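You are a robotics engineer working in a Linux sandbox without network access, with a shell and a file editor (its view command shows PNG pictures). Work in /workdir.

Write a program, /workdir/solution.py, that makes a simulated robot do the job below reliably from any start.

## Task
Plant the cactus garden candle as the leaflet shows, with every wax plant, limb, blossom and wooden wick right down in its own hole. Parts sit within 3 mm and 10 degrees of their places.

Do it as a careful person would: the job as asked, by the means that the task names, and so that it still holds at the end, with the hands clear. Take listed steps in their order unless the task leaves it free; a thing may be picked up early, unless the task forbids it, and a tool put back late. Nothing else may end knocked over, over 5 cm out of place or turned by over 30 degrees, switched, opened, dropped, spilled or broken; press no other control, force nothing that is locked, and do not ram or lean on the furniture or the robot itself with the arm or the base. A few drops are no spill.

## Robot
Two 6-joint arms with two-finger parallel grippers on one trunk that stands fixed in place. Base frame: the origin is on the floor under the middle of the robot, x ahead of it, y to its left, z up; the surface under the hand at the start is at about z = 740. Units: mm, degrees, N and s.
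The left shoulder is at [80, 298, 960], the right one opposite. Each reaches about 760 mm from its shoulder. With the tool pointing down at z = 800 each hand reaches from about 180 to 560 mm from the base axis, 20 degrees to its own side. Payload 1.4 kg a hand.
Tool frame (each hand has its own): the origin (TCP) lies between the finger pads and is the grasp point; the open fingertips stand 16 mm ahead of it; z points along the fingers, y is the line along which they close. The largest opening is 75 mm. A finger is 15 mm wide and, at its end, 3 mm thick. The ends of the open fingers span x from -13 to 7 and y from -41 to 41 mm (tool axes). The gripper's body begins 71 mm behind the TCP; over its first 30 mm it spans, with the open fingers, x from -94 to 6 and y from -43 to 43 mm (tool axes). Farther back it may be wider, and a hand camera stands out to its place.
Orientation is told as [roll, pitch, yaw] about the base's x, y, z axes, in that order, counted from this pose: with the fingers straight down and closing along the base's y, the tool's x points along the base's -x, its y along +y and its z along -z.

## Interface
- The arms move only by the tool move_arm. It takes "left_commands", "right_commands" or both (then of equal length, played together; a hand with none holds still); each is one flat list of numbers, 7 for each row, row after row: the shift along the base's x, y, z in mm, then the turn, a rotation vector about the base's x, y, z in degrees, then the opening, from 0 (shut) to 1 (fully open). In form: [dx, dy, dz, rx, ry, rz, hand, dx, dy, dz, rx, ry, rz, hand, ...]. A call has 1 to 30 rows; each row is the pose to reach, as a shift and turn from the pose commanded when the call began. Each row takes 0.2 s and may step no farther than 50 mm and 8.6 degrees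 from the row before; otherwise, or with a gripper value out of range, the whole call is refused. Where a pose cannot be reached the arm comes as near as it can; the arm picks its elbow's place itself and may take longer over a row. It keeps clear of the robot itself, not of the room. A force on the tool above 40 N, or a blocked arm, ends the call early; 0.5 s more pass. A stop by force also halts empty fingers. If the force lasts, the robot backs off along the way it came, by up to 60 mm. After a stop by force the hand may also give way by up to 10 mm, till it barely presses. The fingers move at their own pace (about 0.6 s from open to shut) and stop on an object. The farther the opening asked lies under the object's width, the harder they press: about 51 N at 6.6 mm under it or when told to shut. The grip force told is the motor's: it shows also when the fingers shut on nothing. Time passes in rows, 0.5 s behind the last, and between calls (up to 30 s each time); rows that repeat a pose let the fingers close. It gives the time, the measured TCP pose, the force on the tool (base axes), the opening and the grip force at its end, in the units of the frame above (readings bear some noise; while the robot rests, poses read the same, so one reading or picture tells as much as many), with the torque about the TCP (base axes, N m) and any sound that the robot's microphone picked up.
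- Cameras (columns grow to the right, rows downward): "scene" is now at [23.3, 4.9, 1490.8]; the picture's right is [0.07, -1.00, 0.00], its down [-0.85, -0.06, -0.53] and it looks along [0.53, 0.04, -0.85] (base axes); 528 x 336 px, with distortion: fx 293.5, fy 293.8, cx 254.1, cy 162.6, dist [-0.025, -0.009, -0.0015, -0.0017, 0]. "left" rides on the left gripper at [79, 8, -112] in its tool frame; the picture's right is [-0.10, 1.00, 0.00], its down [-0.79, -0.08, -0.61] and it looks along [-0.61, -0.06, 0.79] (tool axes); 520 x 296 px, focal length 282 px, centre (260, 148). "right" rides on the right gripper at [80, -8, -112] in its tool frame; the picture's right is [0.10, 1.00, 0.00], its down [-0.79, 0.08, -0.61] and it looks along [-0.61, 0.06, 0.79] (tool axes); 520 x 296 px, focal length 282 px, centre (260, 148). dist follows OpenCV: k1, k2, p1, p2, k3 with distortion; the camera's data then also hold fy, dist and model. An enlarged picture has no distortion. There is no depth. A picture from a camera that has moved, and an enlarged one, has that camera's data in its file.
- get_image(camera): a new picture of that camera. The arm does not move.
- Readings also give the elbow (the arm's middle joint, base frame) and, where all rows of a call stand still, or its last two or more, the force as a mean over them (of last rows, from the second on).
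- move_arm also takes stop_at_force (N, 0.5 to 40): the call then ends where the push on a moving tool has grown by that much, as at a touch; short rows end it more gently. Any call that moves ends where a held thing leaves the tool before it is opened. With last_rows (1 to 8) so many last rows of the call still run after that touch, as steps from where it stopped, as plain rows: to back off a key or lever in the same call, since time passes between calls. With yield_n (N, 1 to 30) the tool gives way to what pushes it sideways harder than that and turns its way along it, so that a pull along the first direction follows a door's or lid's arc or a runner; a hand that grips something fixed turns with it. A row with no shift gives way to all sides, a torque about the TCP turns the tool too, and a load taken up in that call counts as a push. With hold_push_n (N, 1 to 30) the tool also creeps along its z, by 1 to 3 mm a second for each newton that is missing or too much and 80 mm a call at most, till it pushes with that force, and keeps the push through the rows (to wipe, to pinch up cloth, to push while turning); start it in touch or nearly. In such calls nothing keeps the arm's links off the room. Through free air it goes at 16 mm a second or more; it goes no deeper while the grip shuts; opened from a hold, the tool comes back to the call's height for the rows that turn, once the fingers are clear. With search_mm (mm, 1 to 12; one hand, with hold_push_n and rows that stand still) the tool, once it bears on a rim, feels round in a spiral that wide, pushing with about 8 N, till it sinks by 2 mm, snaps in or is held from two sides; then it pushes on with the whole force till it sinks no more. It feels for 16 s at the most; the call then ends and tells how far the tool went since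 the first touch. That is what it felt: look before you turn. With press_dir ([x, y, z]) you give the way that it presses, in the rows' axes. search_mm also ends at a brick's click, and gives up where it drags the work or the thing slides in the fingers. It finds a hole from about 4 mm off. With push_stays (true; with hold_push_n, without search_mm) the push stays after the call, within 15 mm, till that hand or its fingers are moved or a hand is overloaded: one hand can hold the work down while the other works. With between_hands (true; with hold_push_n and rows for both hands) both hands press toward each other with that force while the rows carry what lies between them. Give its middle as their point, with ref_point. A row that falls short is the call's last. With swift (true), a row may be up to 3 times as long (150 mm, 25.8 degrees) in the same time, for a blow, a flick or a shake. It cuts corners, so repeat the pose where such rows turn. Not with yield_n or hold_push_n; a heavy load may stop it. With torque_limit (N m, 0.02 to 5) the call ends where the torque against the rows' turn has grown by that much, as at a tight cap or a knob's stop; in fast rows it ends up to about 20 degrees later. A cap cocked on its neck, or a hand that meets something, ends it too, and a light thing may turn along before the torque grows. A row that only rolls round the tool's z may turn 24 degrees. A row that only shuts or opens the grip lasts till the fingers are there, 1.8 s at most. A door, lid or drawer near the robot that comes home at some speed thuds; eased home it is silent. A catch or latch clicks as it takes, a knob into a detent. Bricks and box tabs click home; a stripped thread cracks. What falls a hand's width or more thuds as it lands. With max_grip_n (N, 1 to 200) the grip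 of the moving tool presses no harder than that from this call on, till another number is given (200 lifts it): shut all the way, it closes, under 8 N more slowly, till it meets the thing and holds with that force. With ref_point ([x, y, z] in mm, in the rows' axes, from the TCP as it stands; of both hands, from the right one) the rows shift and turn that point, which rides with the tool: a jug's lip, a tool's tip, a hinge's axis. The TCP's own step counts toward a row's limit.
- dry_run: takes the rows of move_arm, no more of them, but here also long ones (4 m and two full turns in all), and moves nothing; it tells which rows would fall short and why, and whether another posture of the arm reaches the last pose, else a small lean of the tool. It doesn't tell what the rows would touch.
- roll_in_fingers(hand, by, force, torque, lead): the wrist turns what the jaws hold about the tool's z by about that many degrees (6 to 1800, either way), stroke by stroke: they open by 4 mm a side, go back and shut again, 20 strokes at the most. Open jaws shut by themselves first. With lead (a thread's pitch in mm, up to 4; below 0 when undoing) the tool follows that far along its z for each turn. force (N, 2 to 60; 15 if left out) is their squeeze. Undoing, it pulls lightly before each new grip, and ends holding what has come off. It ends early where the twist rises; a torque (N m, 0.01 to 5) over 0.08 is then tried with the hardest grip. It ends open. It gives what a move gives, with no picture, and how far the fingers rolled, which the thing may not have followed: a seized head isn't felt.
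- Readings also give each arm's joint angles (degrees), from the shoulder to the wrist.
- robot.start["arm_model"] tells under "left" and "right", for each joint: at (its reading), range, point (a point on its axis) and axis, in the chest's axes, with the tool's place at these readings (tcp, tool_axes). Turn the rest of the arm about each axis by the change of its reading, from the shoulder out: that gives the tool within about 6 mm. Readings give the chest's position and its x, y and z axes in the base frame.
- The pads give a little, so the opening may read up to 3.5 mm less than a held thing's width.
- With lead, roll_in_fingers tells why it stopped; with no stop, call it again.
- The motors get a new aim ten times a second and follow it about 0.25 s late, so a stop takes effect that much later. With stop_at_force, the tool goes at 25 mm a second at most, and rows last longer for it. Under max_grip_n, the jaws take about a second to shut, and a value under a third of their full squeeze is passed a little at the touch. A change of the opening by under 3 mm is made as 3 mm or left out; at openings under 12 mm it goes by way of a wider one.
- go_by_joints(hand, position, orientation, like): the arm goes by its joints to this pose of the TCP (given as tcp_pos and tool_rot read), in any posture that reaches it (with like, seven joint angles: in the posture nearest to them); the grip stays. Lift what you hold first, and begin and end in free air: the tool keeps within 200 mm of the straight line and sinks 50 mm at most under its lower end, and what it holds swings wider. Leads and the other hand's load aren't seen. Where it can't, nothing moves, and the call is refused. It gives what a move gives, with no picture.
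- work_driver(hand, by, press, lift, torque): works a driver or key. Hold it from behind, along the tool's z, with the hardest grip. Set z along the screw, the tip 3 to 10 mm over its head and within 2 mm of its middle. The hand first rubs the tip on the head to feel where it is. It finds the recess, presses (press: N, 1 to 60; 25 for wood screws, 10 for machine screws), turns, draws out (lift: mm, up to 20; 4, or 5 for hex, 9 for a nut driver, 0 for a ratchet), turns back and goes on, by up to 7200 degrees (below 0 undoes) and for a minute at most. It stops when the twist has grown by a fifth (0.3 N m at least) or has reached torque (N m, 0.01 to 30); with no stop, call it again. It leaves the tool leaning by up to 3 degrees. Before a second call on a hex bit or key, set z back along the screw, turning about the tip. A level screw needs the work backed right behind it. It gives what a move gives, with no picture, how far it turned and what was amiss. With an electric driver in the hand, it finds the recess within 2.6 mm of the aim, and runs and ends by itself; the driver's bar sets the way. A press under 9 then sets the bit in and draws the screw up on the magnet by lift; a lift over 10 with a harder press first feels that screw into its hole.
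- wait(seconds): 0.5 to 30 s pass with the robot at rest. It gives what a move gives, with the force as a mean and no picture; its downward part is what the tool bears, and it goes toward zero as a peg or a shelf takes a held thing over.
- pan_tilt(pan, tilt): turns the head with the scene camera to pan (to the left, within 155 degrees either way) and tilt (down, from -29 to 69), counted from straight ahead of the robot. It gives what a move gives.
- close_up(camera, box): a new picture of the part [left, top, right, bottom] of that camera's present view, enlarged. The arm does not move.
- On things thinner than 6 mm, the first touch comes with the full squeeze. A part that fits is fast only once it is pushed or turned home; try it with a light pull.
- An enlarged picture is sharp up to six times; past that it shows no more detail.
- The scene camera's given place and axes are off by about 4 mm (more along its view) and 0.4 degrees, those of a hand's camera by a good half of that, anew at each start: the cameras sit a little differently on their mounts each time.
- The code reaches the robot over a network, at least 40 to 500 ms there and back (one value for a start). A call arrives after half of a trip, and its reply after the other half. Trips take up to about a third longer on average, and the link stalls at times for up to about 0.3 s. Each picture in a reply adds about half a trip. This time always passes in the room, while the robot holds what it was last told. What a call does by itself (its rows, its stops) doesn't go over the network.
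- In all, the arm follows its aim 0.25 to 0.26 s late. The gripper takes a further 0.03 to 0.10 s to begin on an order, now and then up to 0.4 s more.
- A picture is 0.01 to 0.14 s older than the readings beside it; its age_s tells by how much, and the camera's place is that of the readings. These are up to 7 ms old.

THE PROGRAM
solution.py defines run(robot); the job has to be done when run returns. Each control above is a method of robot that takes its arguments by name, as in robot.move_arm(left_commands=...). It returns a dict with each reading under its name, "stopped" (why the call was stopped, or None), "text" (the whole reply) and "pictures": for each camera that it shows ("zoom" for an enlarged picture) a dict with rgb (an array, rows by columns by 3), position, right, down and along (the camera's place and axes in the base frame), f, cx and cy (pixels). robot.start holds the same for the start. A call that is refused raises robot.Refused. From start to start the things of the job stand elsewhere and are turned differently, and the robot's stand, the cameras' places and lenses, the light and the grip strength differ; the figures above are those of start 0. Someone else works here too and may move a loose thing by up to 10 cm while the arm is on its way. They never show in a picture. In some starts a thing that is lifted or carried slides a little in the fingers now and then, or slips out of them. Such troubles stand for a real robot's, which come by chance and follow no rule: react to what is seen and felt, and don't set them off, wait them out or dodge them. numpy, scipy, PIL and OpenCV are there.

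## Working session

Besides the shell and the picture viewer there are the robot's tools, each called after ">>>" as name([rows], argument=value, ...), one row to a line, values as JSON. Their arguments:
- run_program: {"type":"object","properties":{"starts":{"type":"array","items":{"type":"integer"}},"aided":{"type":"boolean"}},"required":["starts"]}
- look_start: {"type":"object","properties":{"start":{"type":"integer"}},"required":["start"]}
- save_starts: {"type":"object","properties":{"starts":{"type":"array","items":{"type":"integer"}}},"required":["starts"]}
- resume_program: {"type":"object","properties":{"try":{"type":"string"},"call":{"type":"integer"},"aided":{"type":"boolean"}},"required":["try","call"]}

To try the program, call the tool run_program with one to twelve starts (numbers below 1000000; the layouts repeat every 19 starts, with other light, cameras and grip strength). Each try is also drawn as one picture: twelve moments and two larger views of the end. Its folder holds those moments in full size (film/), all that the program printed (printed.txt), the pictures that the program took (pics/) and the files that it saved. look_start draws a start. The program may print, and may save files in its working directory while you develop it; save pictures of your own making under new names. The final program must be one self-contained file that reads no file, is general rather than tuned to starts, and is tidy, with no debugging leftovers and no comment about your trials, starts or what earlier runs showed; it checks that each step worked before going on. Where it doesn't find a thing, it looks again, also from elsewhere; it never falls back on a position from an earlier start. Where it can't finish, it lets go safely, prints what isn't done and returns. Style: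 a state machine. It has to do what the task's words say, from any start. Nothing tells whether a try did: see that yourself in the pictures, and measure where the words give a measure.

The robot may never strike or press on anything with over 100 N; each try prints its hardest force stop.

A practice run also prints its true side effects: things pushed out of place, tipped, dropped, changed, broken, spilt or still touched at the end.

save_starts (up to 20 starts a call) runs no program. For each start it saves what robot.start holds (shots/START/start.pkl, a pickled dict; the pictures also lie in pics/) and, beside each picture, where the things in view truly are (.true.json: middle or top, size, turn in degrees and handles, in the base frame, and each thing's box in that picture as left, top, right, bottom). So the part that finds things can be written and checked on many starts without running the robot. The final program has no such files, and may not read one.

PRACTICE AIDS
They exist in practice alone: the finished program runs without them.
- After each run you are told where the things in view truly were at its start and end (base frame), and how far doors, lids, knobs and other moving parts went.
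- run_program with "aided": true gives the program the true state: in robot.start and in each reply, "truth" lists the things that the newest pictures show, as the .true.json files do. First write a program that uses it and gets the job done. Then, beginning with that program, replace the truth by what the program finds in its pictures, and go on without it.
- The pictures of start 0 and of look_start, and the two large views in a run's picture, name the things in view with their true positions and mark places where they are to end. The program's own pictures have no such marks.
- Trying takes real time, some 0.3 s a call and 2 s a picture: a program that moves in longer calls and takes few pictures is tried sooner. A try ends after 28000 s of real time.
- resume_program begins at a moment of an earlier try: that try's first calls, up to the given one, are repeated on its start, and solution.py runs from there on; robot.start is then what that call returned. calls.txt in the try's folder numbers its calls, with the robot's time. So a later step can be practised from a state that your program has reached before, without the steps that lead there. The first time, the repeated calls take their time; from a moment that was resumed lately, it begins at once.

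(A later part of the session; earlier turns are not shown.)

```bash
cd /workdir && cat src/65_grasps.py src/70_plan.py src/75_goals.py
```

```text
# ------------------------------------------------------------------- grasps
def pinch(z, width, flaw=0.0, yaw=90, tilt=0, x=0.0):
    """A place on a part where the fingers can close: its middle, its line, its width, and what speaks against it."""
    return np.array([x, 0, z]), (axis_turn(2, yaw) @ axis_turn(1, tilt))[:, 0], width, flaw


PEG_PINCH = pinch(-4.5, 6, 1.5)
PINCHES = {
    "large barrel": [pinch(15.5, 49.5, abs(tilt) / 15, tilt=tilt) for tilt in (0, -20, 20, -40, 40)] + [PEG_PINCH],
    "small barrel": [pinch(11.5, 37.2, abs(tilt) / 15, tilt=tilt) for tilt in (0, -20, 20, -40, 40)] + [PEG_PINCH],
    "trunk": ([pinch(z, 25.4, abs(z - 45) / 30, yaw) for z in (7, 12, 28, 42, 51, 56, 63, 71) for yaw in range(0, 180, 30)]
              + [pinch(z, 53.2, 0.8, 0, x=x) for x, z in ((-14, 21), (14, 49))]
              + [pinch(z, 17, 2, yaw, x=x) for x, z in ((-32, 34), (32, 46)) for yaw in range(0, 180, 45)]),
    "large pad": [pinch(z, 14) for z in (18, 31, 44)] + [pinch(z, 48, 0.6, 0) for z in (30, 42)],
    "small pad": ([pinch(z, 10.4, abs(z - 17) / 12, x=0.31 * z) for z in (10, 17, 25)]
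                  + [pinch(z, 24, 0.8, 0, 15, 0.31 * z) for z in (15, 20)]),
    "wick": [pinch(z, width, flaw, yaw) for z in (6, 12, 18) for width, flaw, yaw in ((2, 0, 90), (12, 0.8, 0))],
    "arm": [pinch(z, 17, abs(z - 14) / 15) for z in (6, 13, 19)] + [PEG_PINCH],
    "blossom": [pinch(4.5, 22.5), PEG_PINCH],
    "leafy rosette": [pinch(7.5, 31), PEG_PINCH],
    "pale rosette": [pinch(7.5, 31), PEG_PINCH],
    "plump rosette": [pinch(6.5, 31), PEG_PINCH],
    "rose": [pinch(9.5, 31), PEG_PINCH],
}
# Where a pinch may lie on the finger pads, as x and z of the tool, and what speaks against it.
BITES = [(-1, 7, 0.0), (0, 10, 0.4), (1.5, 11.5, 1.1), (2.5, 12.5, 2.2)]
TAKING, LEAVING, LEAST_OPENING = 7.0, 3.5, 13.0
CRAMP = np.array([np.inf, 2.5, 1.2, 0.5, 0.0])


def opened(width, more):
    return np.clip(width + more, LEAST_OPENING, FULL_OPENING)


def backed(tools, distance):
    return shifted(tools, -distance * tools[..., :3, 2])


def spins_of(kind):
    return SPINS[36 if SYMMETRY[kind] == 36 else 1]


class Grasps:
    """Frames of the tool in a part's frame, each with the width between the fingers and a cost."""

    def __init__(self, tools, widths, costs):
        self.tools, self.widths, self.costs = np.array(tools), np.array(widths, float), np.array(costs, float)

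    def __len__(self):
        return len(self.costs)

    def dearer(self, more):
        """Those that are still possible with some more cost."""
        costs = self.costs + more
        return Grasps(*(values[np.isfinite(costs)] for values in (self.tools, self.widths, costs)))


def fitting(kind, grasps):
    """The grasps in which the gripper keeps clear of the part itself, also on its way in."""
    clear, body = np.ones(len(grasps), bool), [(solid, np.eye(4)) for solid in SOLIDS[kind]]
    for more, distance in ((3, 0), (TAKING, 8), (TAKING, 16), (TAKING, 26)):
        for rows in np.array_split(np.flatnonzero(clear), len(clear) // 500 + 1):
            points, _ = gripper_points("left", grasps.widths[rows] + more)
            clear[rows] = room_from(apply(backed(grasps.tools[rows], distance), points), 0, body) > 0
    return grasps.dearer(np.where(clear, 0, np.inf))


@cache
def grasps_of(kind):
    """All usual grasps of a kind of part, apart from the turns of a round one about its axis."""
    found = []
    for middle, line, width, flaw in PINCHES[kind]:
        for y in (line,) if SYMMETRY[kind] == 36 else (line, -line):
            z = unit(y * y[2] - UP)
            turns = np.column_stack([np.cross(y, z), y, z]) @ axis_turn(1, np.arange(0, 360, 7.5))
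            found += [(frame(R, middle - R @ [x, 0, depth]), width, flaw + risk)
                      for R in turns for x, depth, risk in BITES[:2 if SIZES[kind] > 70 else None]]
    return fitting(kind, Grasps(*zip(*found)))


def odd_grasps(kind, pose, chance, count=60000):
    """Grasps at random near the pinches of a part at a pose: askew, off their middles, and out to the fingers' ends."""
    k = chance.integers(len(PINCHES[kind]), size=count)
    middles, lines, widths, flaws = (np.array(values)[k] for values in zip(*PINCHES[kind]))
    heading, lean, roll, depth, off = chance.uniform((-90, 0, -130, 7, -3), (90, 75, 130, 14.5, 3), (count, 5)).T
    R = pose[:3, :3].T @ tool_turn(heading, lean, roll)
    cos = np.abs(np.einsum("ni,sij,nj->ns", R[..., 1], spins_of(kind)[:, :3, :3], lines, optimize=True)).max(1)
    skew = np.degrees(np.arccos(cos.clip(0, 1)))
    tools = frame(R, middles + np.outer(off, UP) - R[..., 0] * (depth[:, None] / 2 - 4.5) - R[..., 2] * depth[:, None])
    return Grasps(tools, widths, flaws).dearer(np.where(skew < 25, skew / 8 + np.abs(off) / 2 + (depth / 3.5 - 2) ** 2, np.inf))


# ----------------------------------------------------------------- planning
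BY_SEAT, BY_HANDOVER = 3.5, 4.5


def strain(q, margin):
    """The cost of postures that come near the ends of the joints."""
    bend = np.abs(q[..., 4])
    return np.where((margin > 3) & (bend < 78), (14 - margin).clip(0) / 5 + (bend - 55).clip(0) / 15, np.inf)


@dataclass(eq=False)
class Way:
    """How a part gets on from a grasp: into a hole, or at the joints `meeting` into a grasp of the other hand."""
    cost: float = np.inf
    hand: Hand = None
    grasp: np.ndarray = None
    width: float = 0.0
    target: np.ndarray = None
    meeting: np.ndarray = None
    next_grasp: np.ndarray = None
    next_width: float = 0.0


class Planner:
    """Finds the cheapest way of one part to one of some poses, each of which has a cost of its own.

    After failures the costs of the grasps are shuffled, so that other ones get their turn.
    """

    def __init__(self, room, part, goals, failures):
        self.room, self.part, self.goals = room, part, goals
        self.terrain, self.spins, grasps = room.terrain(part), spins_of(part.kind), grasps_of(part.kind)
        self.chance = np.random.default_rng(failures)
        self.grasps = grasps.dearer(min(1.5 * failures, 6) * self.chance.random(len(grasps)) ** 0.5)

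    def access(self, hand, pose, grasps, more):
        """The cost of each grasp on the part at a pose, with the way in and out, and the part's best spin for it."""
        poses = pose @ self.spins
        tools, openings = poses @ grasps.tools[:, None], opened(grasps.widths, more)
        costs = strain(*hand.solve(tools))
        g, s = np.nonzero(np.isfinite(costs))
        for rows in np.array_split(np.arange(len(g)), len(g) // 1500 + 1):
            points, needs = gripper_points(hand.name, openings[g[rows]])
            costs[g[rows], s[rows]] += CRAMP[self.terrain.room(apply(tools[g[rows], s[rows]], points), needs)]
        costs += 0.004 * np.abs(hand.solve(tools)[0][..., 4:]).sum(-1)
        costs[np.argsort(np.argsort(costs, axis=1), axis=1) > 2] = np.inf
        for distance, rise in ((STANDOFF, 0), (0, LIFT), (0, 0), (14, 0), (0, 12)):
            g, s = np.nonzero(np.isfinite(costs))
            q, margin = hand.solve(shifted(backed(tools[g, s], distance), rise * UP))
            tiers = hand.room(q, self.terrain, 0, openings[g], [])
            costs[g, s] += 0.15 * (strain(q, margin) + CRAMP[tiers])
        return costs.min(1), poses[costs.argmin(1)]

    def placing(self, hand, grasps, targets):
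        """The cost of putting the part down from each grasp, and the pose to put it in."""
        best, poses = np.full(len(grasps), np.inf), np.zeros((len(grasps), 4, 4))
        for target, extra in targets:
            costs, spun = self.access(hand, shifted(target, 1.5 * UP), grasps, LEAVING)
            better = costs + extra < best
            best[better], poses[better] = costs[better] + extra, shifted(spun[better], -1.5 * UP)
        return best, poses

    def picking(self, hand, pose, grasps):
        """The grasps that can take the part from a pose, turned as they have to be."""
        costs, spun = self.access(hand, pose, grasps, TAKING)
        return Grasps(inverse(pose) @ spun @ grasps.tools, grasps.widths, grasps.costs).dearer(costs)

    def finishing(self, hand, targets):
        return self.grasps.dearer(self.placing(hand, self.grasps, targets)[0])

    def stopovers(self):
        """Seats from which the part can be taken to its goal, with the cost of that."""
        last = {hand: self.finishing(hand, self.goals) for hand in self.room.hands}
        barred = [goal for goal, _ in self.goals] + [self.part.pose] * (self.part in self.room.lying())
        seats = [seat for seat in SEATS[self.part.kind] if seat[2, 3] < WAX and self.room.fits(self.part, seat)
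                 and not any(same_place(self.part.kind, seat, pose, 6, 30) for pose in barred)]
        seats.sort(key=lambda seat: max(apart(seat, self.room.link.base @ hand.root)[0] for hand in last))
        costs = [min(self.picking(hand, seat, grasps).costs.min(initial=np.inf) for hand, grasps in last.items())
                 for seat in seats[:6]]
        return [(seat, cost + BY_SEAT) for seat, cost in zip(seats, costs) if cost < np.inf]

    def direct(self, hand, held, targets):
        costs, poses = self.placing(hand, held, targets)
        if not np.isfinite(costs).any():
            return Way()
        k = (costs + held.costs).argmin()
        return Way(costs[k] + held.costs[k], hand, held.tools[k], held.widths[k], poses[k])

    def pairs(self, giver, held, taken):
        """Pairs of grasps that leave each other room, cheapest first: their cost, their numbers, and the second one as spun."""
        chance = np.random.default_rng(0)
        i, j = (np.argsort(grasps.costs + chance.random(len(grasps)))[:600] for grasps in (held, taken))
        axes = self.spins[:, :3, :3] @ taken.tools[j, None, :3, 2:3]
        cos = np.einsum("ia,jsa->ijs", held.tools[i, :3, 2], axes[..., 0])
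        rank = (held.costs[i, None, None] + taken.costs[j, None] + 3 * chance.random(cos.shape, np.float32)
                + np.where(cos < 0.55, 2 * cos.clip(0), np.inf))
        a, b, s = np.unravel_index(np.argsort(rank, axis=None)[:min(6000, np.isfinite(rank).sum())], rank.shape)
        i, j, spun = i[a], j[b], self.spins[s] @ taken.tools[j[b]]
        tiers = np.full(len(i), TIERS)
        for one, two in ((0, TAKING), (TAKING, 0)):
            sides = [(giver.name, held.tools[i], held.widths[i] + one), (giver.other.name, spun, taken.widths[j] + two)]
            for (name, tools, openings), (other, frames, gap) in (sides, sides[::-1]):
                for rows in np.array_split(np.flatnonzero(tiers), 6):
                    points, needs = gripper_points(name, openings[rows])
                    X = apply(inverse(frames[rows]) @ tools[rows], points)
                    tiers[rows] = np.minimum(tiers[rows], room_from_gripper(X, np.maximum(needs, 2), other, gap[rows]))
        costs = held.costs[i] + taken.costs[j] + 1.3 * CRAMP[tiers]
        return [(costs[k], i[k], j[k], spun[k]) for k in np.argsort(costs) if tiers[k]]

    def postures(self, hand):
        """Joints and tool frames with which a hand can offer a part in front of the trough."""
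        turns = tool_turn(*(grid.ravel() for grid in np.meshgrid(
            np.arange(-150, 151, 15), np.arange(5, 111, 13), np.arange(-180, 180, 20))))
        places = apply(self.room.link.base, [(x, y, z) for x, z in ((370, 910), (430, 850), (470, 900)) for y in (-70, 0, 70)])
        tools = frame(turns[:, None], places).reshape(-1, 4, 4)
        q, margin = hand.solve(tools)
        costs = np.where(margin > 8, strain(q, margin) + fall_risk(tools[:, :3, 3]) / 25, np.inf)
        good = np.isfinite(costs)
        costs = costs[good] - 0.2 * np.minimum(hand.marks_in_view(tools[good] @ hand.mount), 3)
        return q[good], tools[good], costs

    def meeting(self, giver, postures, grasp, width, next_grasp, next_width):
        """The cost and the giver's joints of the best posture for a handover."""
        q, tools, costs = postures
        taker, poses = giver.other, tools @ inverse(grasp)
        (at, margin), (before, spare) = (taker.solve(backed(poses @ next_grasp, distance)) for distance in (0, STANDOFF))
        away, rest = giver.solve(backed(tools, STANDOFF))
        costs = costs + strain(at, margin - 4) + 0.3 * strain(before, spare - 2) + 0.3 * strain(away, rest)
        best = np.argsort(costs)[:min(120, np.isfinite(costs).sum())]
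        for hand, joints, gap in ((giver, q, width), (taker, at, next_width), (taker, before, next_width), (giver, away, width)):
            best = best[hand.room(joints[best], self.terrain, 5, opened(gap, TAKING), []) > 1]
        best = best[self.terrain.room(apply(poses[best], PART_CLOUDS[self.part.kind].points), 5) > 2]
        costs[best] -= 0.3 * np.minimum(taker.marks_in_view(taker.cameras(before[best])), 3)
        for k in best[np.argsort(costs[best])][:8]:
            if all(hand.room(joints[k:k + 1], self.terrain, 5, gap, list(zip(LINKS, hand.other.frames(others[k]))))[0] > 1
                   for hand, joints, others, gap in ((taker, at, q, next_width), (giver, q, at, width))):
                return costs[k] + 1.5, q[k]
        return np.inf, None

    def handovers(self, giver, held, taken, count):
        """The cheapest ways to pass the part from some grasps of a hand to some of the other one."""
        if not len(held) or not len(taken):
            return []
        ways, postures, tried = [], self.postures(giver), []
        for cost, i, j, spun in self.pairs(giver, held, taken):
            offset = inverse(held.tools[i]) @ spun
            key = np.r_[offset[:3, :3].ravel(), held.tools[i, 2, :3] * (count > 10)]
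            if tried and np.linalg.norm(tried - key, axis=1).min() < 0.25:
                continue
            tried.append(key)
            more, q = self.meeting(giver, postures, held.tools[i], held.widths[i], spun, taken.widths[j])
            if q is not None:
                ways.append(Way(cost + more + BY_HANDOVER, giver, held.tools[i], held.widths[i], None, q, spun, taken.widths[j]))
            if len(ways) == count or len(tried) == 150:
                break
        return ways

    def best(self, sources):
        """The cheapest way from some grasps of each hand, trying the roundabout ones only if they can pay."""
        def cheapest(ways):
            return min(ways, key=lambda way: way.cost, default=Way())

        sources = {hand: held for hand, held in sources.items() if len(held)}
        least = min((held.costs.min() for held in sources.values()), default=np.inf)
        way, targets = cheapest(self.direct(hand, held, self.goals) for hand, held in sources.items()), self.goals
        if way.cost > least + BY_SEAT + 2:
            targets = self.goals + self.stopovers()
            way = cheapest([way] + [self.direct(hand, held, targets[len(self.goals):]) for hand, held in sources.items()])
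        if way.cost > least + BY_HANDOVER + 4:
            way = cheapest([way] + [found for hand, held in sources.items()
                                    for found in self.handovers(hand, held, self.finishing(hand.other, targets), 6)])
        if way.cost > least + 2 * BY_HANDOVER + 6:
            for hand, held in sources.items():
                back = self.handovers(hand.other, self.grasps, self.finishing(hand, targets), 40)
                between = Grasps([w.grasp for w in back], [w.width for w in back], [w.cost for w in back])
                way = cheapest([way] + self.handovers(hand, held, between, 6))
        return way

    def from_rest(self):
        return self.best({hand: self.picking(hand, self.part.pose, self.grasps) for hand in self.room.hands})

    def from_hand(self, hand, planned):
        """The way on from the grasp as it is seen, or else as it was planned, if that is much the same."""
        near = same_place(self.part.kind, hand.hold, inverse(planned), 4, 8)
        grasps = Grasps([inverse(hand.hold), planned], [hand.width] * 2, [0, 3 if near else np.inf])
        return self.best({hand: grasps.dearer(0)})

    def rescue(self):
        """A way just to take a part that has no usual way, if need be with the fingers brushing the ground."""
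        pose, best = self.part.pose, Way()
        for hand in 8 * self.room.hands:
            grasps = odd_grasps(self.part.kind, pose, self.chance)
            grasps = grasps.dearer(strain(*hand.solve(pose @ grasps.tools)))
            for distance, give in ((0, 4), (0, 2), (0, 0), (14, 2), (STANDOFF, 0)):
                q, margin = hand.solve(shifted(backed(pose @ grasps.tools, distance), give * UP))
                tiers = np.concatenate([hand.room(q[rows], self.terrain, 0, opened(grasps.widths[rows], TAKING), [])
                                        for rows in np.array_split(np.arange(len(q)), len(q) // 1000 + 1)])
                cramp = CRAMP[tiers].clip(0, np.inf if distance or give == 4 else 4)
                grasps = grasps.dearer(np.where(margin > 0, cramp * (0.3 if distance else 1), np.inf))
            grasps = fitting(self.part.kind, grasps)
            if grasps.costs.min(initial=np.inf) < best.cost:
                k = grasps.costs.argmin()
                best = Way(grasps.costs[k], hand, grasps.tools[k], grasps.widths[k])
        return best

    def laying(self, hand):
        """The way to lay a held part down on a free spot in front of the trough, as low as it will lie."""
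        R = tool_turn(*(grid.ravel() for grid in np.meshgrid(np.arange(-60, 61, 15), np.arange(0, 81, 10), np.arange(-110, 111, 20))))
        load = apply(hand.hold, PART_CLOUDS[self.part.kind].points) @ R.transpose(0, 2, 1)
        middles, gap = R @ apply(hand.hold, MIDDLES[self.part.kind]), opened(hand.width, LEAVING)
        lowest = np.minimum(load[..., 2].min(1), (R[:, 2] @ gripper_points(hand.name, gap)[0].T).min(1) - 4)
        heights = middles[:, 2] - lowest
        ways = []
        for spot in [(x, y, BOARD) for x in (-150, -115) for y in range(-150, 151, 50)]:
            tools = frame(R, spot - np.c_[middles[:, :2], lowest])
            crowded = ground_at(spot + 15 * np.mgrid[-3:4, -3:4, :1].reshape(3, -1).T, self.terrain.heights) > BOARD
            costs = strain(*hand.solve(tools)) + heights / 3 + crowded.sum() + (lowest < load[..., 2].min(1) - 3) * 3
            best = np.argsort(costs)[:60]
            for way in (6 * UP, LIFT * UP, -STANDOFF * R[best, :, 2]):
                q, margin = hand.solve(shifted(tools[best], way))
                costs[best] += 0.3 * strain(q, margin) + CRAMP[hand.room(q, self.terrain, 0, gap, [])]
            k = best[costs[best].argmin()]
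            ways.append(Way(costs[k], hand, target=tools[k] @ hand.hold))
        return min(ways, key=lambda way: way.cost)


# ------------------------------------------------------------------ the job
@dataclass(eq=False)
class Goal:
    """A hole that the leaflet shows a part in: in the trough, or on the part of another goal."""
    step: int
    name: str
    place: np.ndarray
    carrier: object = None
    part: Part = None
    failures: float = 0

    def ready(self):
        return not self.carrier or self.carrier.part is not None and self.carrier.part.pose is not None

    def poses(self, kind):
        """The pose that the leaflet shows and, at a cost, one that looks the same."""
        pose = self.carrier.part.pose @ self.place if self.carrier else self.place
        return [(pose, 0.0)] + [(pose @ SPINS[2][1], 25.0)] * (SYMMETRY[kind] == 2)

    def holds(self, pose, distance, degrees):
        kind = self.name.split(" ", 1)[1]
        return pose is not None and self.ready() and same_place(kind, pose, self.poses(kind)[0][0], distance, degrees)


def leaflet_goals():
    def in_trough(step, name, hole):
        return Goal(step, name, frame(axis_turn(2, -90), (*TROUGH_HOLES[hole][:2], WAX)))

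    def on(carrier, name, x, z, yaw=0):
        return Goal(4, name, frame(axis_turn(2, yaw), (x, 0, z)), carrier)

    barrel, trunk, pad, left_wick, right_wick, small = first = [in_trough(2, name, hole) for name, hole in (
        ("green large barrel", "large barrel"), ("green trunk", "trunk"), ("lime large pad", "large pad"),
        ("brown wick", "left wick"), ("brown wick", "right wick"), ("teal small barrel", "small barrel"))]
    rosettes = [in_trough(3, f"{colour} {kind}", colour + " rosette") for kind, colour in KIT if "rose" in kind]
    return first + rosettes + [on(trunk, "green arm", -32, 41), on(trunk, "green arm", 32, 53),
                               on(pad, "lime small pad", -12.5, 53, 180), on(pad, "lime small pad", 12.5, 53),
                               on(trunk, "yellow blossom", 0, 87), on(barrel, "pink blossom", 0, 38),
                               on(small, "orange blossom", 0, 28)]
```

```bash
cd /workdir && cat src/25_shapes.py src/26_gripper.py; cat src/dev3.py src/dev4.py
```

```text
# --------------------------------------------------------------- the parts
# A part's frame has its origin on the top of its peg and z along its axis.
class Solid:
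    """A convex body. Each corner may tell how far the true outline strays from it."""

    def __init__(self, points):
        points = np.asarray(points, float)
        hull = ConvexHull(points[:, :3])
        self.corners = points[hull.vertices, :3]
        self.stray = points[hull.vertices, 3] if points.shape[1] > 3 else np.zeros(len(hull.vertices))
        self.faces = points[hull.simplices, :3]
        self.planes = np.unique(hull.equations.round(4), axis=0)


def ring(z, rx, stray=0.2, ry=None, x=0.0):
    a = np.arange(20) * np.pi / 10
    return np.c_[x + rx * np.cos(a), (ry or rx) * np.sin(a), np.full(20, z), np.full(20, stray)]


def turned(*profile, x=0.0):
    """A round body from rows of height, radius and, if it is ragged, stray."""
    return Solid(np.vstack([ring(*row, x=x) for row in profile]))


def block(xs, ys, zs, stray=0.15):
    return Solid([(x, y, z, stray) for x in xs for y in ys for z in zs])


def round_peg(stray=0.12):
    return turned((1, 3, stray), (-8, 3, stray), (-9, 2, stray))


def flat_peg(width, thickness):
    return Solid([(sx * (width / 2 - cut), sy * (thickness / 2 - cut), z, 0.15)
                  for sx in (-1, 1) for sy in (-1, 1) for z, cut in ((1, 0), (-8, 0), (-9, 1))])


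def branch(x, z):
    across = np.vstack([ring(end, 7.3, 0.4) for end in (0, x)])[:, [2, 1, 0, 3]] + [0, 0, z - 17, 0]
    return [Solid(across), turned((z - 23, 6, 0.6), (z - 18, 8.5, 0.4), (z, 8.5, 0.3), x=x)]


def rosette(*head, stray=0.2):
    return [round_peg(stray), turned((0, 10.5, stray), (1.5, 13, stray), (3.5, 13, stray)),
            turned(*[(z, radius, 1) for z, radius in head])]


LEAVES = (4.5, 13.7), (7.5, 15.6), (12, 13.3), (17.5, 4.5)
SOLIDS = {
    "large barrel": [round_peg(), turned(*[(z, radius, 0.5) for z, radius in (
        (0, 17), (4, 21.7), (10, 24.4), (17, 24.7), (23, 23.6), (28, 21.3), (33, 16.3), (38, 5.5))])],
    "small barrel": [round_peg(), turned(*[(z, radius, 0.5) for z, radius in (
        (0, 12.8), (3, 16.4), (8, 18.3), (14, 18.6), (21, 16.2), (25, 11.5), (28, 5.5))])],
    "trunk": [flat_peg(12, 5), turned((0, 12.7, 0.4), (76, 12.7, 0.4), (82, 10.8, 0.4), (87, 6.5, 0.4)),
              *branch(-32, 41), *branch(32, 53)],
    "large pad": [flat_peg(12, 5), Solid(np.vstack(
        [ring(z, rx, 0.6, ry) for z, rx, ry in ((0, 10, 5), (8, 16.5, 6.3), (18, 21.5, 7), (33, 24, 7))]
        + [ring(z, 6.8, 0.3, x=x) for z in (43, 52.6) for x in (-16, 16)]))],
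    "small pad": [flat_peg(8, 4), Solid(np.vstack(
        [ring(z, rx, 0.3, ry, x) for z, rx, ry, x in ((0, 6, 3.6, 0), (7, 9.4, 4.6, 2), (16, 12.2, 5.2, 5.1),
                                                     (26, 10.6, 4.8, 7.8), (32.4, 4.4, 2.8, 9.8))]))],
    "wick": [block((-6, 6), (-1, 1), (-11, 23), 0.4)],
    "arm": [round_peg(), turned((0, 8.4, 0.3), (21, 8.5, 0.3), (27, 7.1, 0.3), (31, 3.8, 0.3))],
    "blossom": [round_peg(), turned((0, 7), (1.3, 9.3), (2.5, 9.3)),
                turned((3, 11, 0.8), (6, 10.5, 0.8), (11, 5.7, 0.8), (13, 2, 0.8))],
    "leafy rosette": rosette(*LEAVES),
    "pale rosette": rosette(*LEAVES, stray=3),
    "plump rosette": rosette((3, 14), (6, 15.4), (12, 11.4), (18, 4)),
    "rose": rosette((5, 13), (10, 15.4), (15, 11.9), (18, 5)),
}
# The radii of the smooth undersides of parts that are rough above.
SOLES = {"large barrel": 14, "small barrel": 10, "blossom": 8} | {kind: 11.5 for kind in SOLIDS if "rose" in kind}
# The heights and radii of balls that come close to the ribbed parts.
BALLS = {"large barrel": (15.5, 23.5), "small barrel": (11.5, 17.7)}
MIDDLES = {kind: np.array([0, 0, max(solid.corners[:, 2].max() for solid in solids) / 2 - 3]) for kind, solids in SOLIDS.items()}
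PEG_MIDDLE = np.array([0, 0, -5.0])
# In how many turns about its axis a part looks the same; a round one counts 36.
SYMMETRY = {kind: 36 for kind in SOLIDS} | {"trunk": 1, "small pad": 1, "large pad": 2, "wick": 2}
SPINS = {count: frame(axis_turn(2, np.arange(count) * 360 / count)) for count in (1, 2, 36)}
SIZES = {kind: np.linalg.norm(np.ptp(np.vstack([solid.corners for solid in solids]), axis=0)) for kind, solids in SOLIDS.items()}
PEGS = {kind: ROUND for kind in SOLIDS} | {"trunk": WIDE_SLOT, "large pad": WIDE_SLOT, "small pad": SHORT_SLOT, "wick": THIN_SLOT}
# The poses in which a part can sit in the trough or in a stand.
SEATS = {kind: np.array([frame(axis_turn(2, yaw + turn), at) for at, size, yaw in HOLES if size == PEGS[kind]
                         for turn in ((0, 180) if SYMMETRY[kind] == 1 else (0,))]) for kind in SOLIDS}


def attitudes(spins):
    """Turns of a part in steps of about 30 degrees, with so many degrees of spin about its axis."""
    return [axis_turn(2, heading) @ axis_turn(1, tilt) @ axis_turn(2, spin)
            for tilt, headings in ((0, 1), (30, 8), (50, 12), (90, 16), (135, 10), (180, 1))
            for heading in np.arange(headings) * 360 / headings for spin in range(0, spins, 30)]


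ATTITUDES = {1: attitudes(360), 2: attitudes(180), 36: attitudes(1)}


def unlike(kind, A, B):
    """Degrees between two turns of a part, as far as they can be told apart."""
    traces = np.einsum("ij,nji->n", A.T @ B, SPINS[SYMMETRY[kind]][:, :3, :3])
    cos = A[:, 2] @ B[:, 2] if SYMMETRY[kind] > 2 else (traces.max() - 1) / 2
    return np.degrees(np.arccos(np.clip(cos, -1, 1)))


def same_place(kind, A, B, distance, degrees):
    return np.linalg.norm(A[:3, 3] - B[:3, 3]) < distance and unlike(kind, A[:3, :3], B[:3, :3]) < degrees


# ------------------------------------------------------ the robot's outline
# A body is a list of solids with their frames.
def loft(*sections):
    """A solid through rectangles, each given as z, its two x and its two y."""
    return Solid([(x, y, z, 0.15) for z, xs, ys in sections for x in xs for y in ys])


def finger(side):
    """The pieces of one finger in the tool's frame, with the gripper shut."""
    rows = [(16, (-4, 5.5), (0, 2)), (14, (-6.5, 6.7), (0, 2.4)), (-10, (-28, 6.7), (0.6, 6.8)),
            (-35, (-52, 6.7), (2.5, 15)), (-58, (-92, 6.7), (4, 26)), (-71, (-92, 6.7), (4, 26))]
    rows = [(z, xs, side * np.array(ys)) for z, xs, ys in rows]
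    return [loft(*rows[:3]), loft(*rows[2:4]), loft(*rows[3:])]


def housing(side):
    """The gripper's case, its motor, and the camera on its stalk."""
    camera = frame(axis_turn(1, -37.6) @ axis_turn(2, 6 * side), [79.5, 8 * side, -112])
    stalk = (8 * side - 6, 8 * side + 6)
    return [block((-94, 6), (-43, 43), (-101, -71)), loft((-100, (-80, -8), (-36, 36)), (-205, (-80, -8), (-36, 36))),
            Solid(apply(camera, block((-12, 12), (-12, 12), (-23, 1)).corners)), block((-10, 85), stalk, (-130, -105))]


FINGERS = {side: finger(side) for side in (1, -1)}
HOUSING = {hand: housing(side) for hand, side in SIDE.items()}
LINKS = [block((-45, 45), (-42, 42), (-50, 305)),
         loft((-38, (-45, 275), (-35, 35)), (35, (-55, 275), (-35, 35)), (80, (-30, 70), (-40, 40))),
         block((-30, 108), (-34, 34), (-34, 86))]
SHOULDER = block((-58, 58), (-58, 58), (-80, 45))


def gripper(hand, tool, opening):
    return ([(solid, tool @ frame(p=[0, side * opening / 2, 0])) for side in FINGERS for solid in FINGERS[side]]
            + [(solid, tool) for solid in HOUSING[hand]])


import pickle, os, time
np.set_printoptions(precision=2,suppress=True,linewidth=190)
START=int(os.getcwd().split('start')[-1]) if 'start' in os.getcwd() else -1
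CENTRES=[(563,80),(613,-70),(513,80),(613,-20),(513,-70),(563,80),(613,80),(513,30),(563,-20),(513,-20),(613,-20),(613,-20),(513,-120),(563,-20),(613,-20),(563,-120),(563,30),(513,-70),(563,-20)]
C0=np.array([*CENTRES[START%19],0.])
LOG=[]
def pack(v):
    d={k:x for k,x in v.__dict__.items() if k not in('chroma','robot','nearest','plain')}
    if hasattr(v,'robot'): d['robot_poses']=np.array([p for s,p in v.robot])
    return d
def keep(tag,v,**k): LOG.append(dict(tag=tag,v=pack(v) if v is not None else None,**k)); return v
def save(): pickle.dump(LOG,open('log.pkl','wb'))
def tool(p,az=0,lean=0,roll=0): return frame(tool_turn(az,lean,roll),p)
def setup(robot):
    room=Room(robot); t=time.process_time()
    for h in room.hands: h.travel([PARKING[h.name]])
    room.find_board()
    for h in room.hands:
        m=h.mount.copy(); room.calibrate(h); room.go(h,PARKING[h.name])
        pass
    return room
KIND={'large barrel cactus':('large barrel','green'),'small barrel cactus':('small barrel','teal'),'tall cactus trunk':('trunk','green'),'large cactus pad':('large pad','lime'),'small cactus pad':('small pad','lime'),'wooden wick':('wick','brown'),'cactus arm':('arm','green'),
 'purple rosette':('leafy rosette','purple'),'white rosette':('pale rosette','white'),'green rosette':('plump rosette','green'),'blue rosette':('plump rosette','blue'),'red rosette':('rose','red'),'pink blossom':('blossom','pink'),'yellow blossom':('blossom','yellow'),'orange blossom':('blossom','orange')}
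import glob
def start_truth():
    truth=pickle.load(open(glob.glob(f'/workdir/runs/00[89]_start{START%19}/log.pkl')[0],'rb'))[-1]['truth']
    return [t for t in truth if t['name']!='wooden wick']+[dict(name='wooden wick',centre=C0+(-150,y,769),size=[12,2,34],tilt=0,yaw=-90,foot_top_z=[752,786]) for y in (-275,-350)]
def box_centre(p):
    c=np.vstack([s.corners for s in SOLIDS[p.kind]]); return apply(p.pose,(c.min(0)+c.max(0))/2)
def compare(room,truth,loud=False):
    for t in truth:
        if t['name'] not in KIND: continue
        P=[p for p in room.parts if (p.kind,p.colour)==KIND[t['name']] and p.pose is not None]
        X=np.array(t['centre'])-C0
        if not P: print('MISSING',t['name'],X); continue
        p=min(P,key=lambda p:np.linalg.norm(box_centre(p)-X)); d=box_centre(p)-X; tilt=np.degrees(np.arccos(np.clip(p.pose[2,2],-1,1)))
        if loud or np.abs(d).max()>2 or abs(tilt-t['tilt'])>5 or p.merit<0.55: print(t['name'],X,'d',d,'tilt',t['tilt'],'%.0f merit %.2f'%(tilt,p.merit))
def state(room):
    return dict(leaflet=room.leaflet[0][1],base=room.link.base,head=(room.head.calibration.errors,room.head.wide.given),parts=[(p.pose,p.merit) for p in room.parts],
        hands={h.name:dict(e=h.calibration.errors,doubt=h.calibration.doubt,mount=h.mount,given=h.given_mount,aim=h.aim) for h in room.hands})
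REFUSED=[]
def accepts(self,rows):
    R=rows[::-(len(rows) // 30 + 1)][:30][::-1]
    try: text=self.link.call("dry_run", **self.commands(R))['text']
    except self.link.robot.Refused as e: text='fall short REFUSED '+str(e)
    if 'fall short' in text:
        REFUSED.append((self.name,self.aim,np.array(R),text)); pickle.dump(REFUSED,open('refused.pkl','wb'))
    return 'fall short' not in text
Hand.accepts=accepts


# ---- dev harness: logging of states, fits and creeps; checkpoints for resume
import copy
_identify=Room.identify
def identify(self,colour,X,radius):
    before=set(self.missing()); ok=_identify(self,colour,X,radius); new=before-set(self.missing())
    note('   identify',colour,X.round(),[(str(p),p.pose[:3,3].round(1),p.pose[:3,2].round(2),round(p.merit,2)) for p in new]); return ok
Room.identify=identify
TRACE=open('trace.txt','w'); CALLS=[0]; FITS=[]; T0=time.time()
def note(*a):
    print(*a,file=TRACE,flush=True)
_call=Link.call
def call(self,name,**k):
    CALLS[0]+=1; r=_call(self,name,**k)
    if 'truth' in r: self.truth=r['truth']
    if name=='move_arm' and (r['stopped'] or 'sound' in r['text'] or 'thud' in r['text'] or 'click' in r['text']): note('   !!',r['stopped'],[l for l in r['text'].split('\n') if 'sound' in l or 'thud' in l or 'click' in l])
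    return r
Link.call=call
def rel(A,B):
    D=inverse(A)@B; return '%s %s'%(D[:3,3].round(1),np.degrees(rotvec(D[:3,:3])).round(1))
_fit_part=fit_part; LAST=[None]
def fit_part(*a,**k):
    LAST[0]=_fit_part(*a,**k); return LAST[0]
_refit=Room.refit
def refit(self,part,views,*a,**k):
    before=part.pose; packed=[pack(v) for v in views]; others=[(p.kind,p.colour,p.pose) for p in self.parts]; sl=[v.slack for v in views]
    for d in packed: d['hand']=d['hand'].name if d['hand'] else None
    ok=_refit(self,part,views,*a,**k); f=LAST[0]
    if not views: note('   refit NO VIEWS'); return ok
    D=f.pose@inverse(before)
    note('   refit#%d %s %s agree %.2f clash %.2f spill %.2f moved'%(len(FITS),part,ok,f.agree,f.clash,f.spill),(f.pose[:3,3]-before[:3,3]).round(1),np.degrees(rotvec(D[:3,:3])).round(1),
         ' '.join('%s(%.1f)%s'%(v.hand.name[0] if v.hand else 's',s,m.round(1)) for v,s,m in zip(views,sl,f.shifts)))
    FITS.append(1); os.makedirs('fits',exist_ok=True)
    for d in packed: d['rgb']=cv2.imencode('.png',d['rgb'])[1]
    pickle.dump(dict(views=packed,part=self.parts.index(part),before=before,after=f.pose,shifts=f.shifts,parts=others,args=a,kw=k,leaflet=self.leaflet[0][1],ok=ok),open('fits/%03d.pkl'%(len(FITS)-1),'wb'))
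    return ok
Room.refit=refit
def wrap(cls,name):
    f=getattr(cls,name)
    def g(self,*a,**k):
        r=f(self,*a,**k); note('   ',self.name[0],name,r.round(1) if r is not None else a[0],'gap',self.read('finger_gap') if name=='grip' else '','F',self.read('wrist_force')); return r
    setattr(cls,name,g)
wrap(Hand,'creep')
_press=Hand.press
def press(self,T,at,force,sway=0):
    _press(self,T,at,force,sway); note('    press',force,sway,'part at',(self.part.pose[:3,3]-at).round(1) if self.part else '','F',self.read('wrist_force'))
Hand.press=press
KLOG=[]
_send=Hand.send
def send(self,rows,**k):
    _send(self,rows,**k); KLOG.append((self.name,self.aim,self.joints(),self.read('wrist_force'),self.read('torque'))); pickle.dump(KLOG,open('k.pkl','wb'))
Hand.send=send
_grip=Hand.grip
def grip(self,o,**k):
    _grip(self,o,**k)
    if o==0: note('    closed',self.name,self.read('finger_gap'),self.read('gripper_force'))
Hand.grip=grip
def light(v):
    w=View.__new__(View); w.f,w.centre,w.pose,w.given,w.size,w.cast,w.slack=v.f,v.centre,v.pose,v.given,v.size,v.cast,v.slack; return w.__dict__
def heavy(d):
    w=View.__new__(View); w.__dict__.update(d); return w
def calstate(c): return dict(errors=c.errors,doubt=c.doubt,sightings=[(r,light(v),X,s) for r,v,X,s in c.sightings])
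def setcal(c,d): c.errors,c.doubt,c.sightings=d['errors'],d['doubt'],[(r,heavy(v),X,s) for r,v,X,s in d['sightings']]
def checkpoint(job,name):
    r=job.room; idx=lambda p: None if p is None else r.parts.index(p)
    S=state(r); S.update(calls=CALLS[0],name=name,free=r.link.free,readings={k:v for k,v in r.link.readings.items() if k not in('pictures','truth')},tools=r.link.tools,
        headcal=calstate(r.head.calibration),wide=light(r.head.wide),goals=[(idx(g.part),g.failures) for g in job.goals],goal=job.goals.index(job.goal) if job.goal else None,part=idx(job.part),
        flags={k:getattr(job,k) for k in('ready','inspected','plans','misses')},doubt=[p.doubtful for p in r.parts],grasp=job.grasp,way=job.way and dict(job.way.__dict__,hand=job.way.hand and job.way.hand.name),
        more={h.name:dict(cal=calstate(h.calibration),part=idx(h.part),**{k:getattr(h,k) for k in('opening','hold','width','cast','lag','side','play')}) for h in r.hands})
    os.makedirs('cp',exist_ok=True); pickle.dump(S,open('cp/%d.pkl'%CALLS[0],'wb'))
def restore(robot,path):
    S=pickle.load(open(path,'rb')); robot_start=robot.start
    class Shim:
        Refused=robot.Refused; start=pickle.load(open(glob.glob('/workdir/shots/*/start.pkl')[0],'rb'))
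    job=Job(Shim()); r=job.room; r.link.robot=robot; r.link.readings=S['readings']; r.link.tools=S['tools']; r.link.base=S['base']; r.link.free=S['free']; r.wary=False
    r.leaflet=[(LEAFLET[0],S['leaflet'])]; setcal(r.head.calibration,S['headcal']); r.head.wide=heavy(S['wide']); CALLS[0]=S['calls']
    P=lambda k: None if k is None else r.parts[k]
    for p,(T,m) in zip(r.parts,S['parts']): p.pose,p.merit=T,m
    for h in r.hands:
        d=S['hands'][h.name]; h.mount,h.given_mount,h.aim=d['mount'],d['given'],d['aim']; m=dict(S['more'][h.name]); setcal(h.calibration,m.pop('cal')); h.part=P(m.pop('part')); h.__dict__.update(m)
    for g,(k,f) in zip(job.goals,S['goals']): g.part,g.failures=P(k),f
    job.goal=None if S['goal'] is None else job.goals[S['goal']]; job.part=P(S['part']); job.grasp=S.get('grasp',S['way'] and S['way']['grasp'])
    if S['way']: job.way=Way(**dict(S['way'],hand=next((h for h in r.hands if h.name==S['way']['hand']),None)))
    job.ready=True; job.__dict__.update(S.get('flags',{}))
    for p,d in zip(r.parts,S.get('doubt',[])): p.doubtful=d
    return job,S['name']
def lean(T): return np.degrees(np.arccos(-T[2,2]))
def drive(job,name,stop=lambda job,name:False):
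    state=getattr(job,name); t0=time.process_time()
    while state and not stop(job,state.__name__):
        name=state.__name__
        if name in('choose','line_up','hand_over','take_stock','inspect','set_down'): checkpoint(job,name)
        w=job.way; extra=''
        if name=='pick': extra='%s %s cost %.1f lean %.0f w %.0f at %s tilt %.0f'%(job.part,w.hand.name,w.cost,lean(job.part.pose@w.grasp),w.width,job.part.pose[:3,3].round(0),np.degrees(np.arccos(job.part.pose[2,2].clip(-1,1))))
        if name=='line_up': extra='cost %.1f lean %.0f to %s'%(w.cost,lean(w.target@w.grasp),w.target[:3,3].round(0))
        if name=='hand_over': extra='cost %.1f w %.0f'%(w.cost,w.next_width)
        note('%s @%d t%.0f cpu%.0f'%(name,CALLS[0],job.room.link.readings['t'],time.process_time()-t0),extra)
        try: state=state()
        except Exception as trouble:
            if not isinstance(trouble,(Trouble,job.room.link.robot.Refused)):
                import traceback; note(traceback.format_exc()); print('BUG',traceback.format_exc()[-400:]); job.troubles+=3
            note('   TROUBLE',trouble); print(job.part,name,str(trouble)[:90],'@',CALLS[0]); state=job.recover; job.troubles+=1 if job.ready else 15
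    print('planted',sum(g.part is not None for g in job.goals),'missing',[g.name for g in job.goals if not g.part],'real %.0f cpu %.0f mem %d'%(time.time()-T0,time.process_time()-t0,__import__('resource').getrusage(0).ru_maxrss/1000))
_print=print
def print(*a,**k):
    if 'file' in k or not str(a[0]).endswith(': planted'): _print(*a,**k)
def run(robot):
    path=open('/workdir/tmp/resume.txt').read().strip() if robot.start['t']>1 else None
    job,name=restore(robot,path) if path else (Job(robot),'get_ready')
    drive(job,name,STOP)
```

```bash
cd /workdir && cat tmp/ins.py tmp/st.py tmp/f.py; ls runs/031_start20; cat runs/031_start20/printed.txt | cut -c1-220; grep -n "yellow" runs/031_start20/trace.txt | head -5
```

```text
import sys,re,glob
def episodes(run):
    L=open(f'runs/{run}/trace.txt').read().split('\n'); out=[]; cur=None
    for l in L:
        if l.startswith('line_up'): cur=[l]; out.append(cur)
        elif cur is not None:
            if re.match(r'(take_stock|recover|plan_on|check_hold)',l): cur=None
            else: cur.append(l)
    return out
def brief(e):
    s=[]
    for l in e:
        l=l.strip()
        if l.startswith('line_up'): s.append(re.sub(r'line_up (@\d+).*lean (\d+) to (.*)',r'\1 L\2',l))
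        elif l.startswith('refit'): 
            m=re.match(r'refit(#\d+) (.*) (True|False) agree (\S+) clash (\S+) spill (\S+) moved (\[.*?\]) (\[.*?\]) (.*)',l)
            if m: s.append('%s%s a%s %s%s %s'%(m[1],'' if m[3]=='True' else 'X',m[4][1:],re.sub(r'\s+',',',m[7].replace('[ ','[')),re.sub(r'\s+',',',re.sub(r'\.\d*','',m[8]).replace('[ ','[')),''.join(a if float(b)<1 else a.upper() for a,b in re.findall(r'(\w)\((\S+?)\)',m[9]))))
        elif l.startswith('press'): s.append('p'+re.sub(r'\s+',',',re.search(r'at \[\s*(.*?)\]',l)[1]))
        elif l.startswith('TROUBLE'): s.append('!!')
    return ' '.join(s)
if __name__=='__main__':
    for run in sorted(glob.glob('runs/'+sys.argv[1]+'*')):
        run=run[5:]
        for e in episodes(run):
            t='\n'.join(e); names=re.findall(r'refit#\d+ (.*?) (?:True|False)',t)
            if names and re.search(sys.argv[2],names[-1]) and (len(sys.argv)>3 or 'TROUBLE' in t): print(run[-2:],names[-1].split()[0 if 'ros' in names[-1] or 'blos' in names[-1] else -1],brief(e))
import sys,re,glob,collections,numpy as np
exec(open('tmp/ins.py').read().split("if __name__")[0])
S=collections.defaultdict(list)
for run in sorted(sum([glob.glob('runs/'+a+'*') for a in sys.argv[1:]],[])):
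    for e in episodes(run[5:]):
        t='\n'.join(e); names=re.findall(r'refit#\d+ (.*?) (?:True|False)',t)
        P=[(float(f),np.array(p.split(),float)) for f,p in re.findall(r'press (\S+) \S+ part at \[(.*?)\]',t)]
        P=[p for f,p in P if f!=0.5]
        if not P: continue
        n=names[-1]; n='white' if 'white' in n else 'rosette' if 'ros' in n else n.split(' ',1)[1]
        ok=abs(P[-1][2])<2.5 and np.linalg.norm(P[-1][:2])<5
        S[n].append((len(P) if ok else 0,P[-1][:2],len(re.findall('creep',t))))
for n,v in S.items():
    c=collections.Counter(k for k,_,_ in v); off=np.array([o for k,o,_ in v if k])
    print('%-13s n=%2d'%(n,len(v)),'presses',[c[k] for k in (1,2,3,4,5,6)],'fail',c[0],'off mean',off.mean(0).round(1),'sd',off.std(0).round(1),'creeps %.1f'%np.mean([k for _,_,k in v]))
exec(open('tmp/lib.py').read())
def loadfit(run,k):
    F=pickle.load(open(f'runs/{run}/fits/{k:03d}.pkl','rb')); V=[]
    for d in F['views']:
        d=dict(d); d['rgb']=cv2.imdecode(d['rgb'],1); v=asview(d); v.robot=list(zip(ROBOT_SOLIDS,v.robot_poses)); V.append(v)
    r=Room.__new__(Room); r.parts=[Part(*e) for e in KIT]; r.hands=[]; r.leaflet=[(LEAFLET[0],F['leaflet'])]
    for p,e in zip(r.parts,F['parts']): p.pose=e[2]
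    return F,V,r,r.parts[F['part']]
def show(run,k,n=300,extra=None,rad=None):
    F,V,r,p=loadfit(run,k); ims=[]
    for v,s in zip(V,F['shifts']):
        X=apply(F['after'],MIDDLES[p.kind]); sight=r.sight(v,p.colour,p.middle(),p)
        im=draw(v,[]); im=tint(v,sight,im) if TINT else im
        v.pose=shifted(v.pose,-v.pose[:3,:2]@s)
        im=draw(v,[(s_,F['after']) for s_ in SOLIDS[p.kind]],(0,255,255),im)
        im=crop(im,v,X,rad or SIZES[p.kind]/2+6,n); cv2.putText(im,'%d %s'%(k,str(v.hand)[0]),(3,14),0,0.5,(0,0,255),1); ims.append(im)
    return ims
TINT=True
if __name__=='__main__':
    ims=[]
    for a in sys.argv[2:]:
        if a=='-': TINT=False
        else: ims+=show(sys.argv[1],int(a))
    c=min(len(ims),4); ims+=[np.zeros_like(ims[0])]*(-len(ims)%c)
    cv2.imwrite('tmp/o.png',np.vstack([np.hstack(ims[i:i+c]) for i in range(0,len(ims),c)]))
calls.txt
cp
film
film.png
fits
k.pkl
pics
printed.txt
solution.py
trace.txt
green arm insert it has not gone into its hole @ 961
lime small pad insert it has not gone into its hole @ 1187
lime small pad insert it has not gone into its hole @ 1266
lime small pad insert it has not gone into its hole @ 1295
yellow blossom pick the right arm did not get through: stopped in row 9 (right hand): the held thing left the  @ 1343
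yellow blossom pick the right arm did not get through: stopped in row 5 (right hand): the held thing left the  @ 1378
yellow blossom pick the right arm did not get through: stopped in row 5 (right hand): the held thing left the  @ 1399
pink blossom insert it has not gone into its hole @ 1442
pink blossom insert it has not gone into its hole @ 1471
pink blossom insert it has not gone into its hole @ 1499
orange blossom insert it has not gone into its hole @ 1559
yellow blossom pick the right arm did not get through: stopped in row 8 (right hand): the held thing left the  @ 1605
yellow blossom pick the right arm did not get through: stopped in row 5 (right hand): the held thing left the  @ 1642
planted 17 missing ['yellow blossom'] real 3173 cpu 199 mem 593
16:   identify yellow [ -52. -200.  761.] [('yellow blossom', array([ -54.9, -199.9,  762.9]), array([0., 0., 1.]), np.float64(1.02))]
525:pick @1332 t1970 cpu147 yellow blossom right cost 3.9 lean 45 w 22 at [ -55. -200.  763.] tilt 0
527:   refit#126 yellow blossom True agree 0.79 clash 0.00 spill 0.00 moved [ 0.2 -0.4 -0.1] [-1.   1.4 -0. ] r(2.0)[-0.6 -0.5]
536:   identify yellow [ -52. -200.  761.] [('yellow blossom', array([ -55.1, -199.9,  762.8]), array([-0.,  0.,  1.]), np.float64(1.02))]
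538:pick @1367 t2017 cpu150 yellow blossom right cost 4.8 lean 53 w 22 at [ -55. -200.  763.] tilt 0
```

```bash
cd /workdir && awk '/@1330/,/@1650/' runs/031_start20/trace.txt | cut -c1-230 | head -10; grep -n "^pick" runs/031_start20/trace.txt | tail -12
```

```text
365:pick @1000 t1467 cpu117 green arm right cost 0.4 lean 45 w 17 at [  -9. -308.  757.] tilt 0
388:pick @1042 t1534 cpu127 lime small pad right cost 16.4 lean 46 w 24 at [-55. 200. 763.] tilt 1
428:pick @1138 t1683 cpu134 lime small pad left cost 5.4 lean 23 w 10 at [-55. 275. 763.] tilt 0
467:pick @1225 t1829 cpu139 lime small pad right cost 1.8 lean 40 w 24 at [-55. 200. 763.] tilt 0
525:pick @1332 t1970 cpu147 yellow blossom right cost 3.9 lean 45 w 22 at [ -55. -200.  763.] tilt 0
538:pick @1367 t2017 cpu150 yellow blossom right cost 4.8 lean 53 w 22 at [ -55. -200.  763.] tilt 0
548:pick @1389 t2055 cpu152 yellow blossom right cost 5.5 lean 42 w 22 at [ -55. -199.  763.] tilt 3
558:pick @1406 t2083 cpu153 pink blossom left cost 2.2 lean 45 w 22 at [-105.  301.  757.] tilt 0
623:pick @1524 t2271 cpu161 orange blossom right cost 1.7 lean 38 w 22 at [ -94. -280.  757.] tilt 0
661:pick @1596 t2368 cpu167 yellow blossom right cost 4.5 lean 50 w 22 at [ -55. -200.  762.] tilt 4
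672:pick @1630 t2409 cpu170 yellow blossom right cost 7.2 lean 53 w 22 at [ -55. -200.  763.] tilt 0
687:pick @1846 t2681 cpu179 pink blossom left cost 3.3 lean 1 w 22 at [-147.   54.  756.] tilt 52
```

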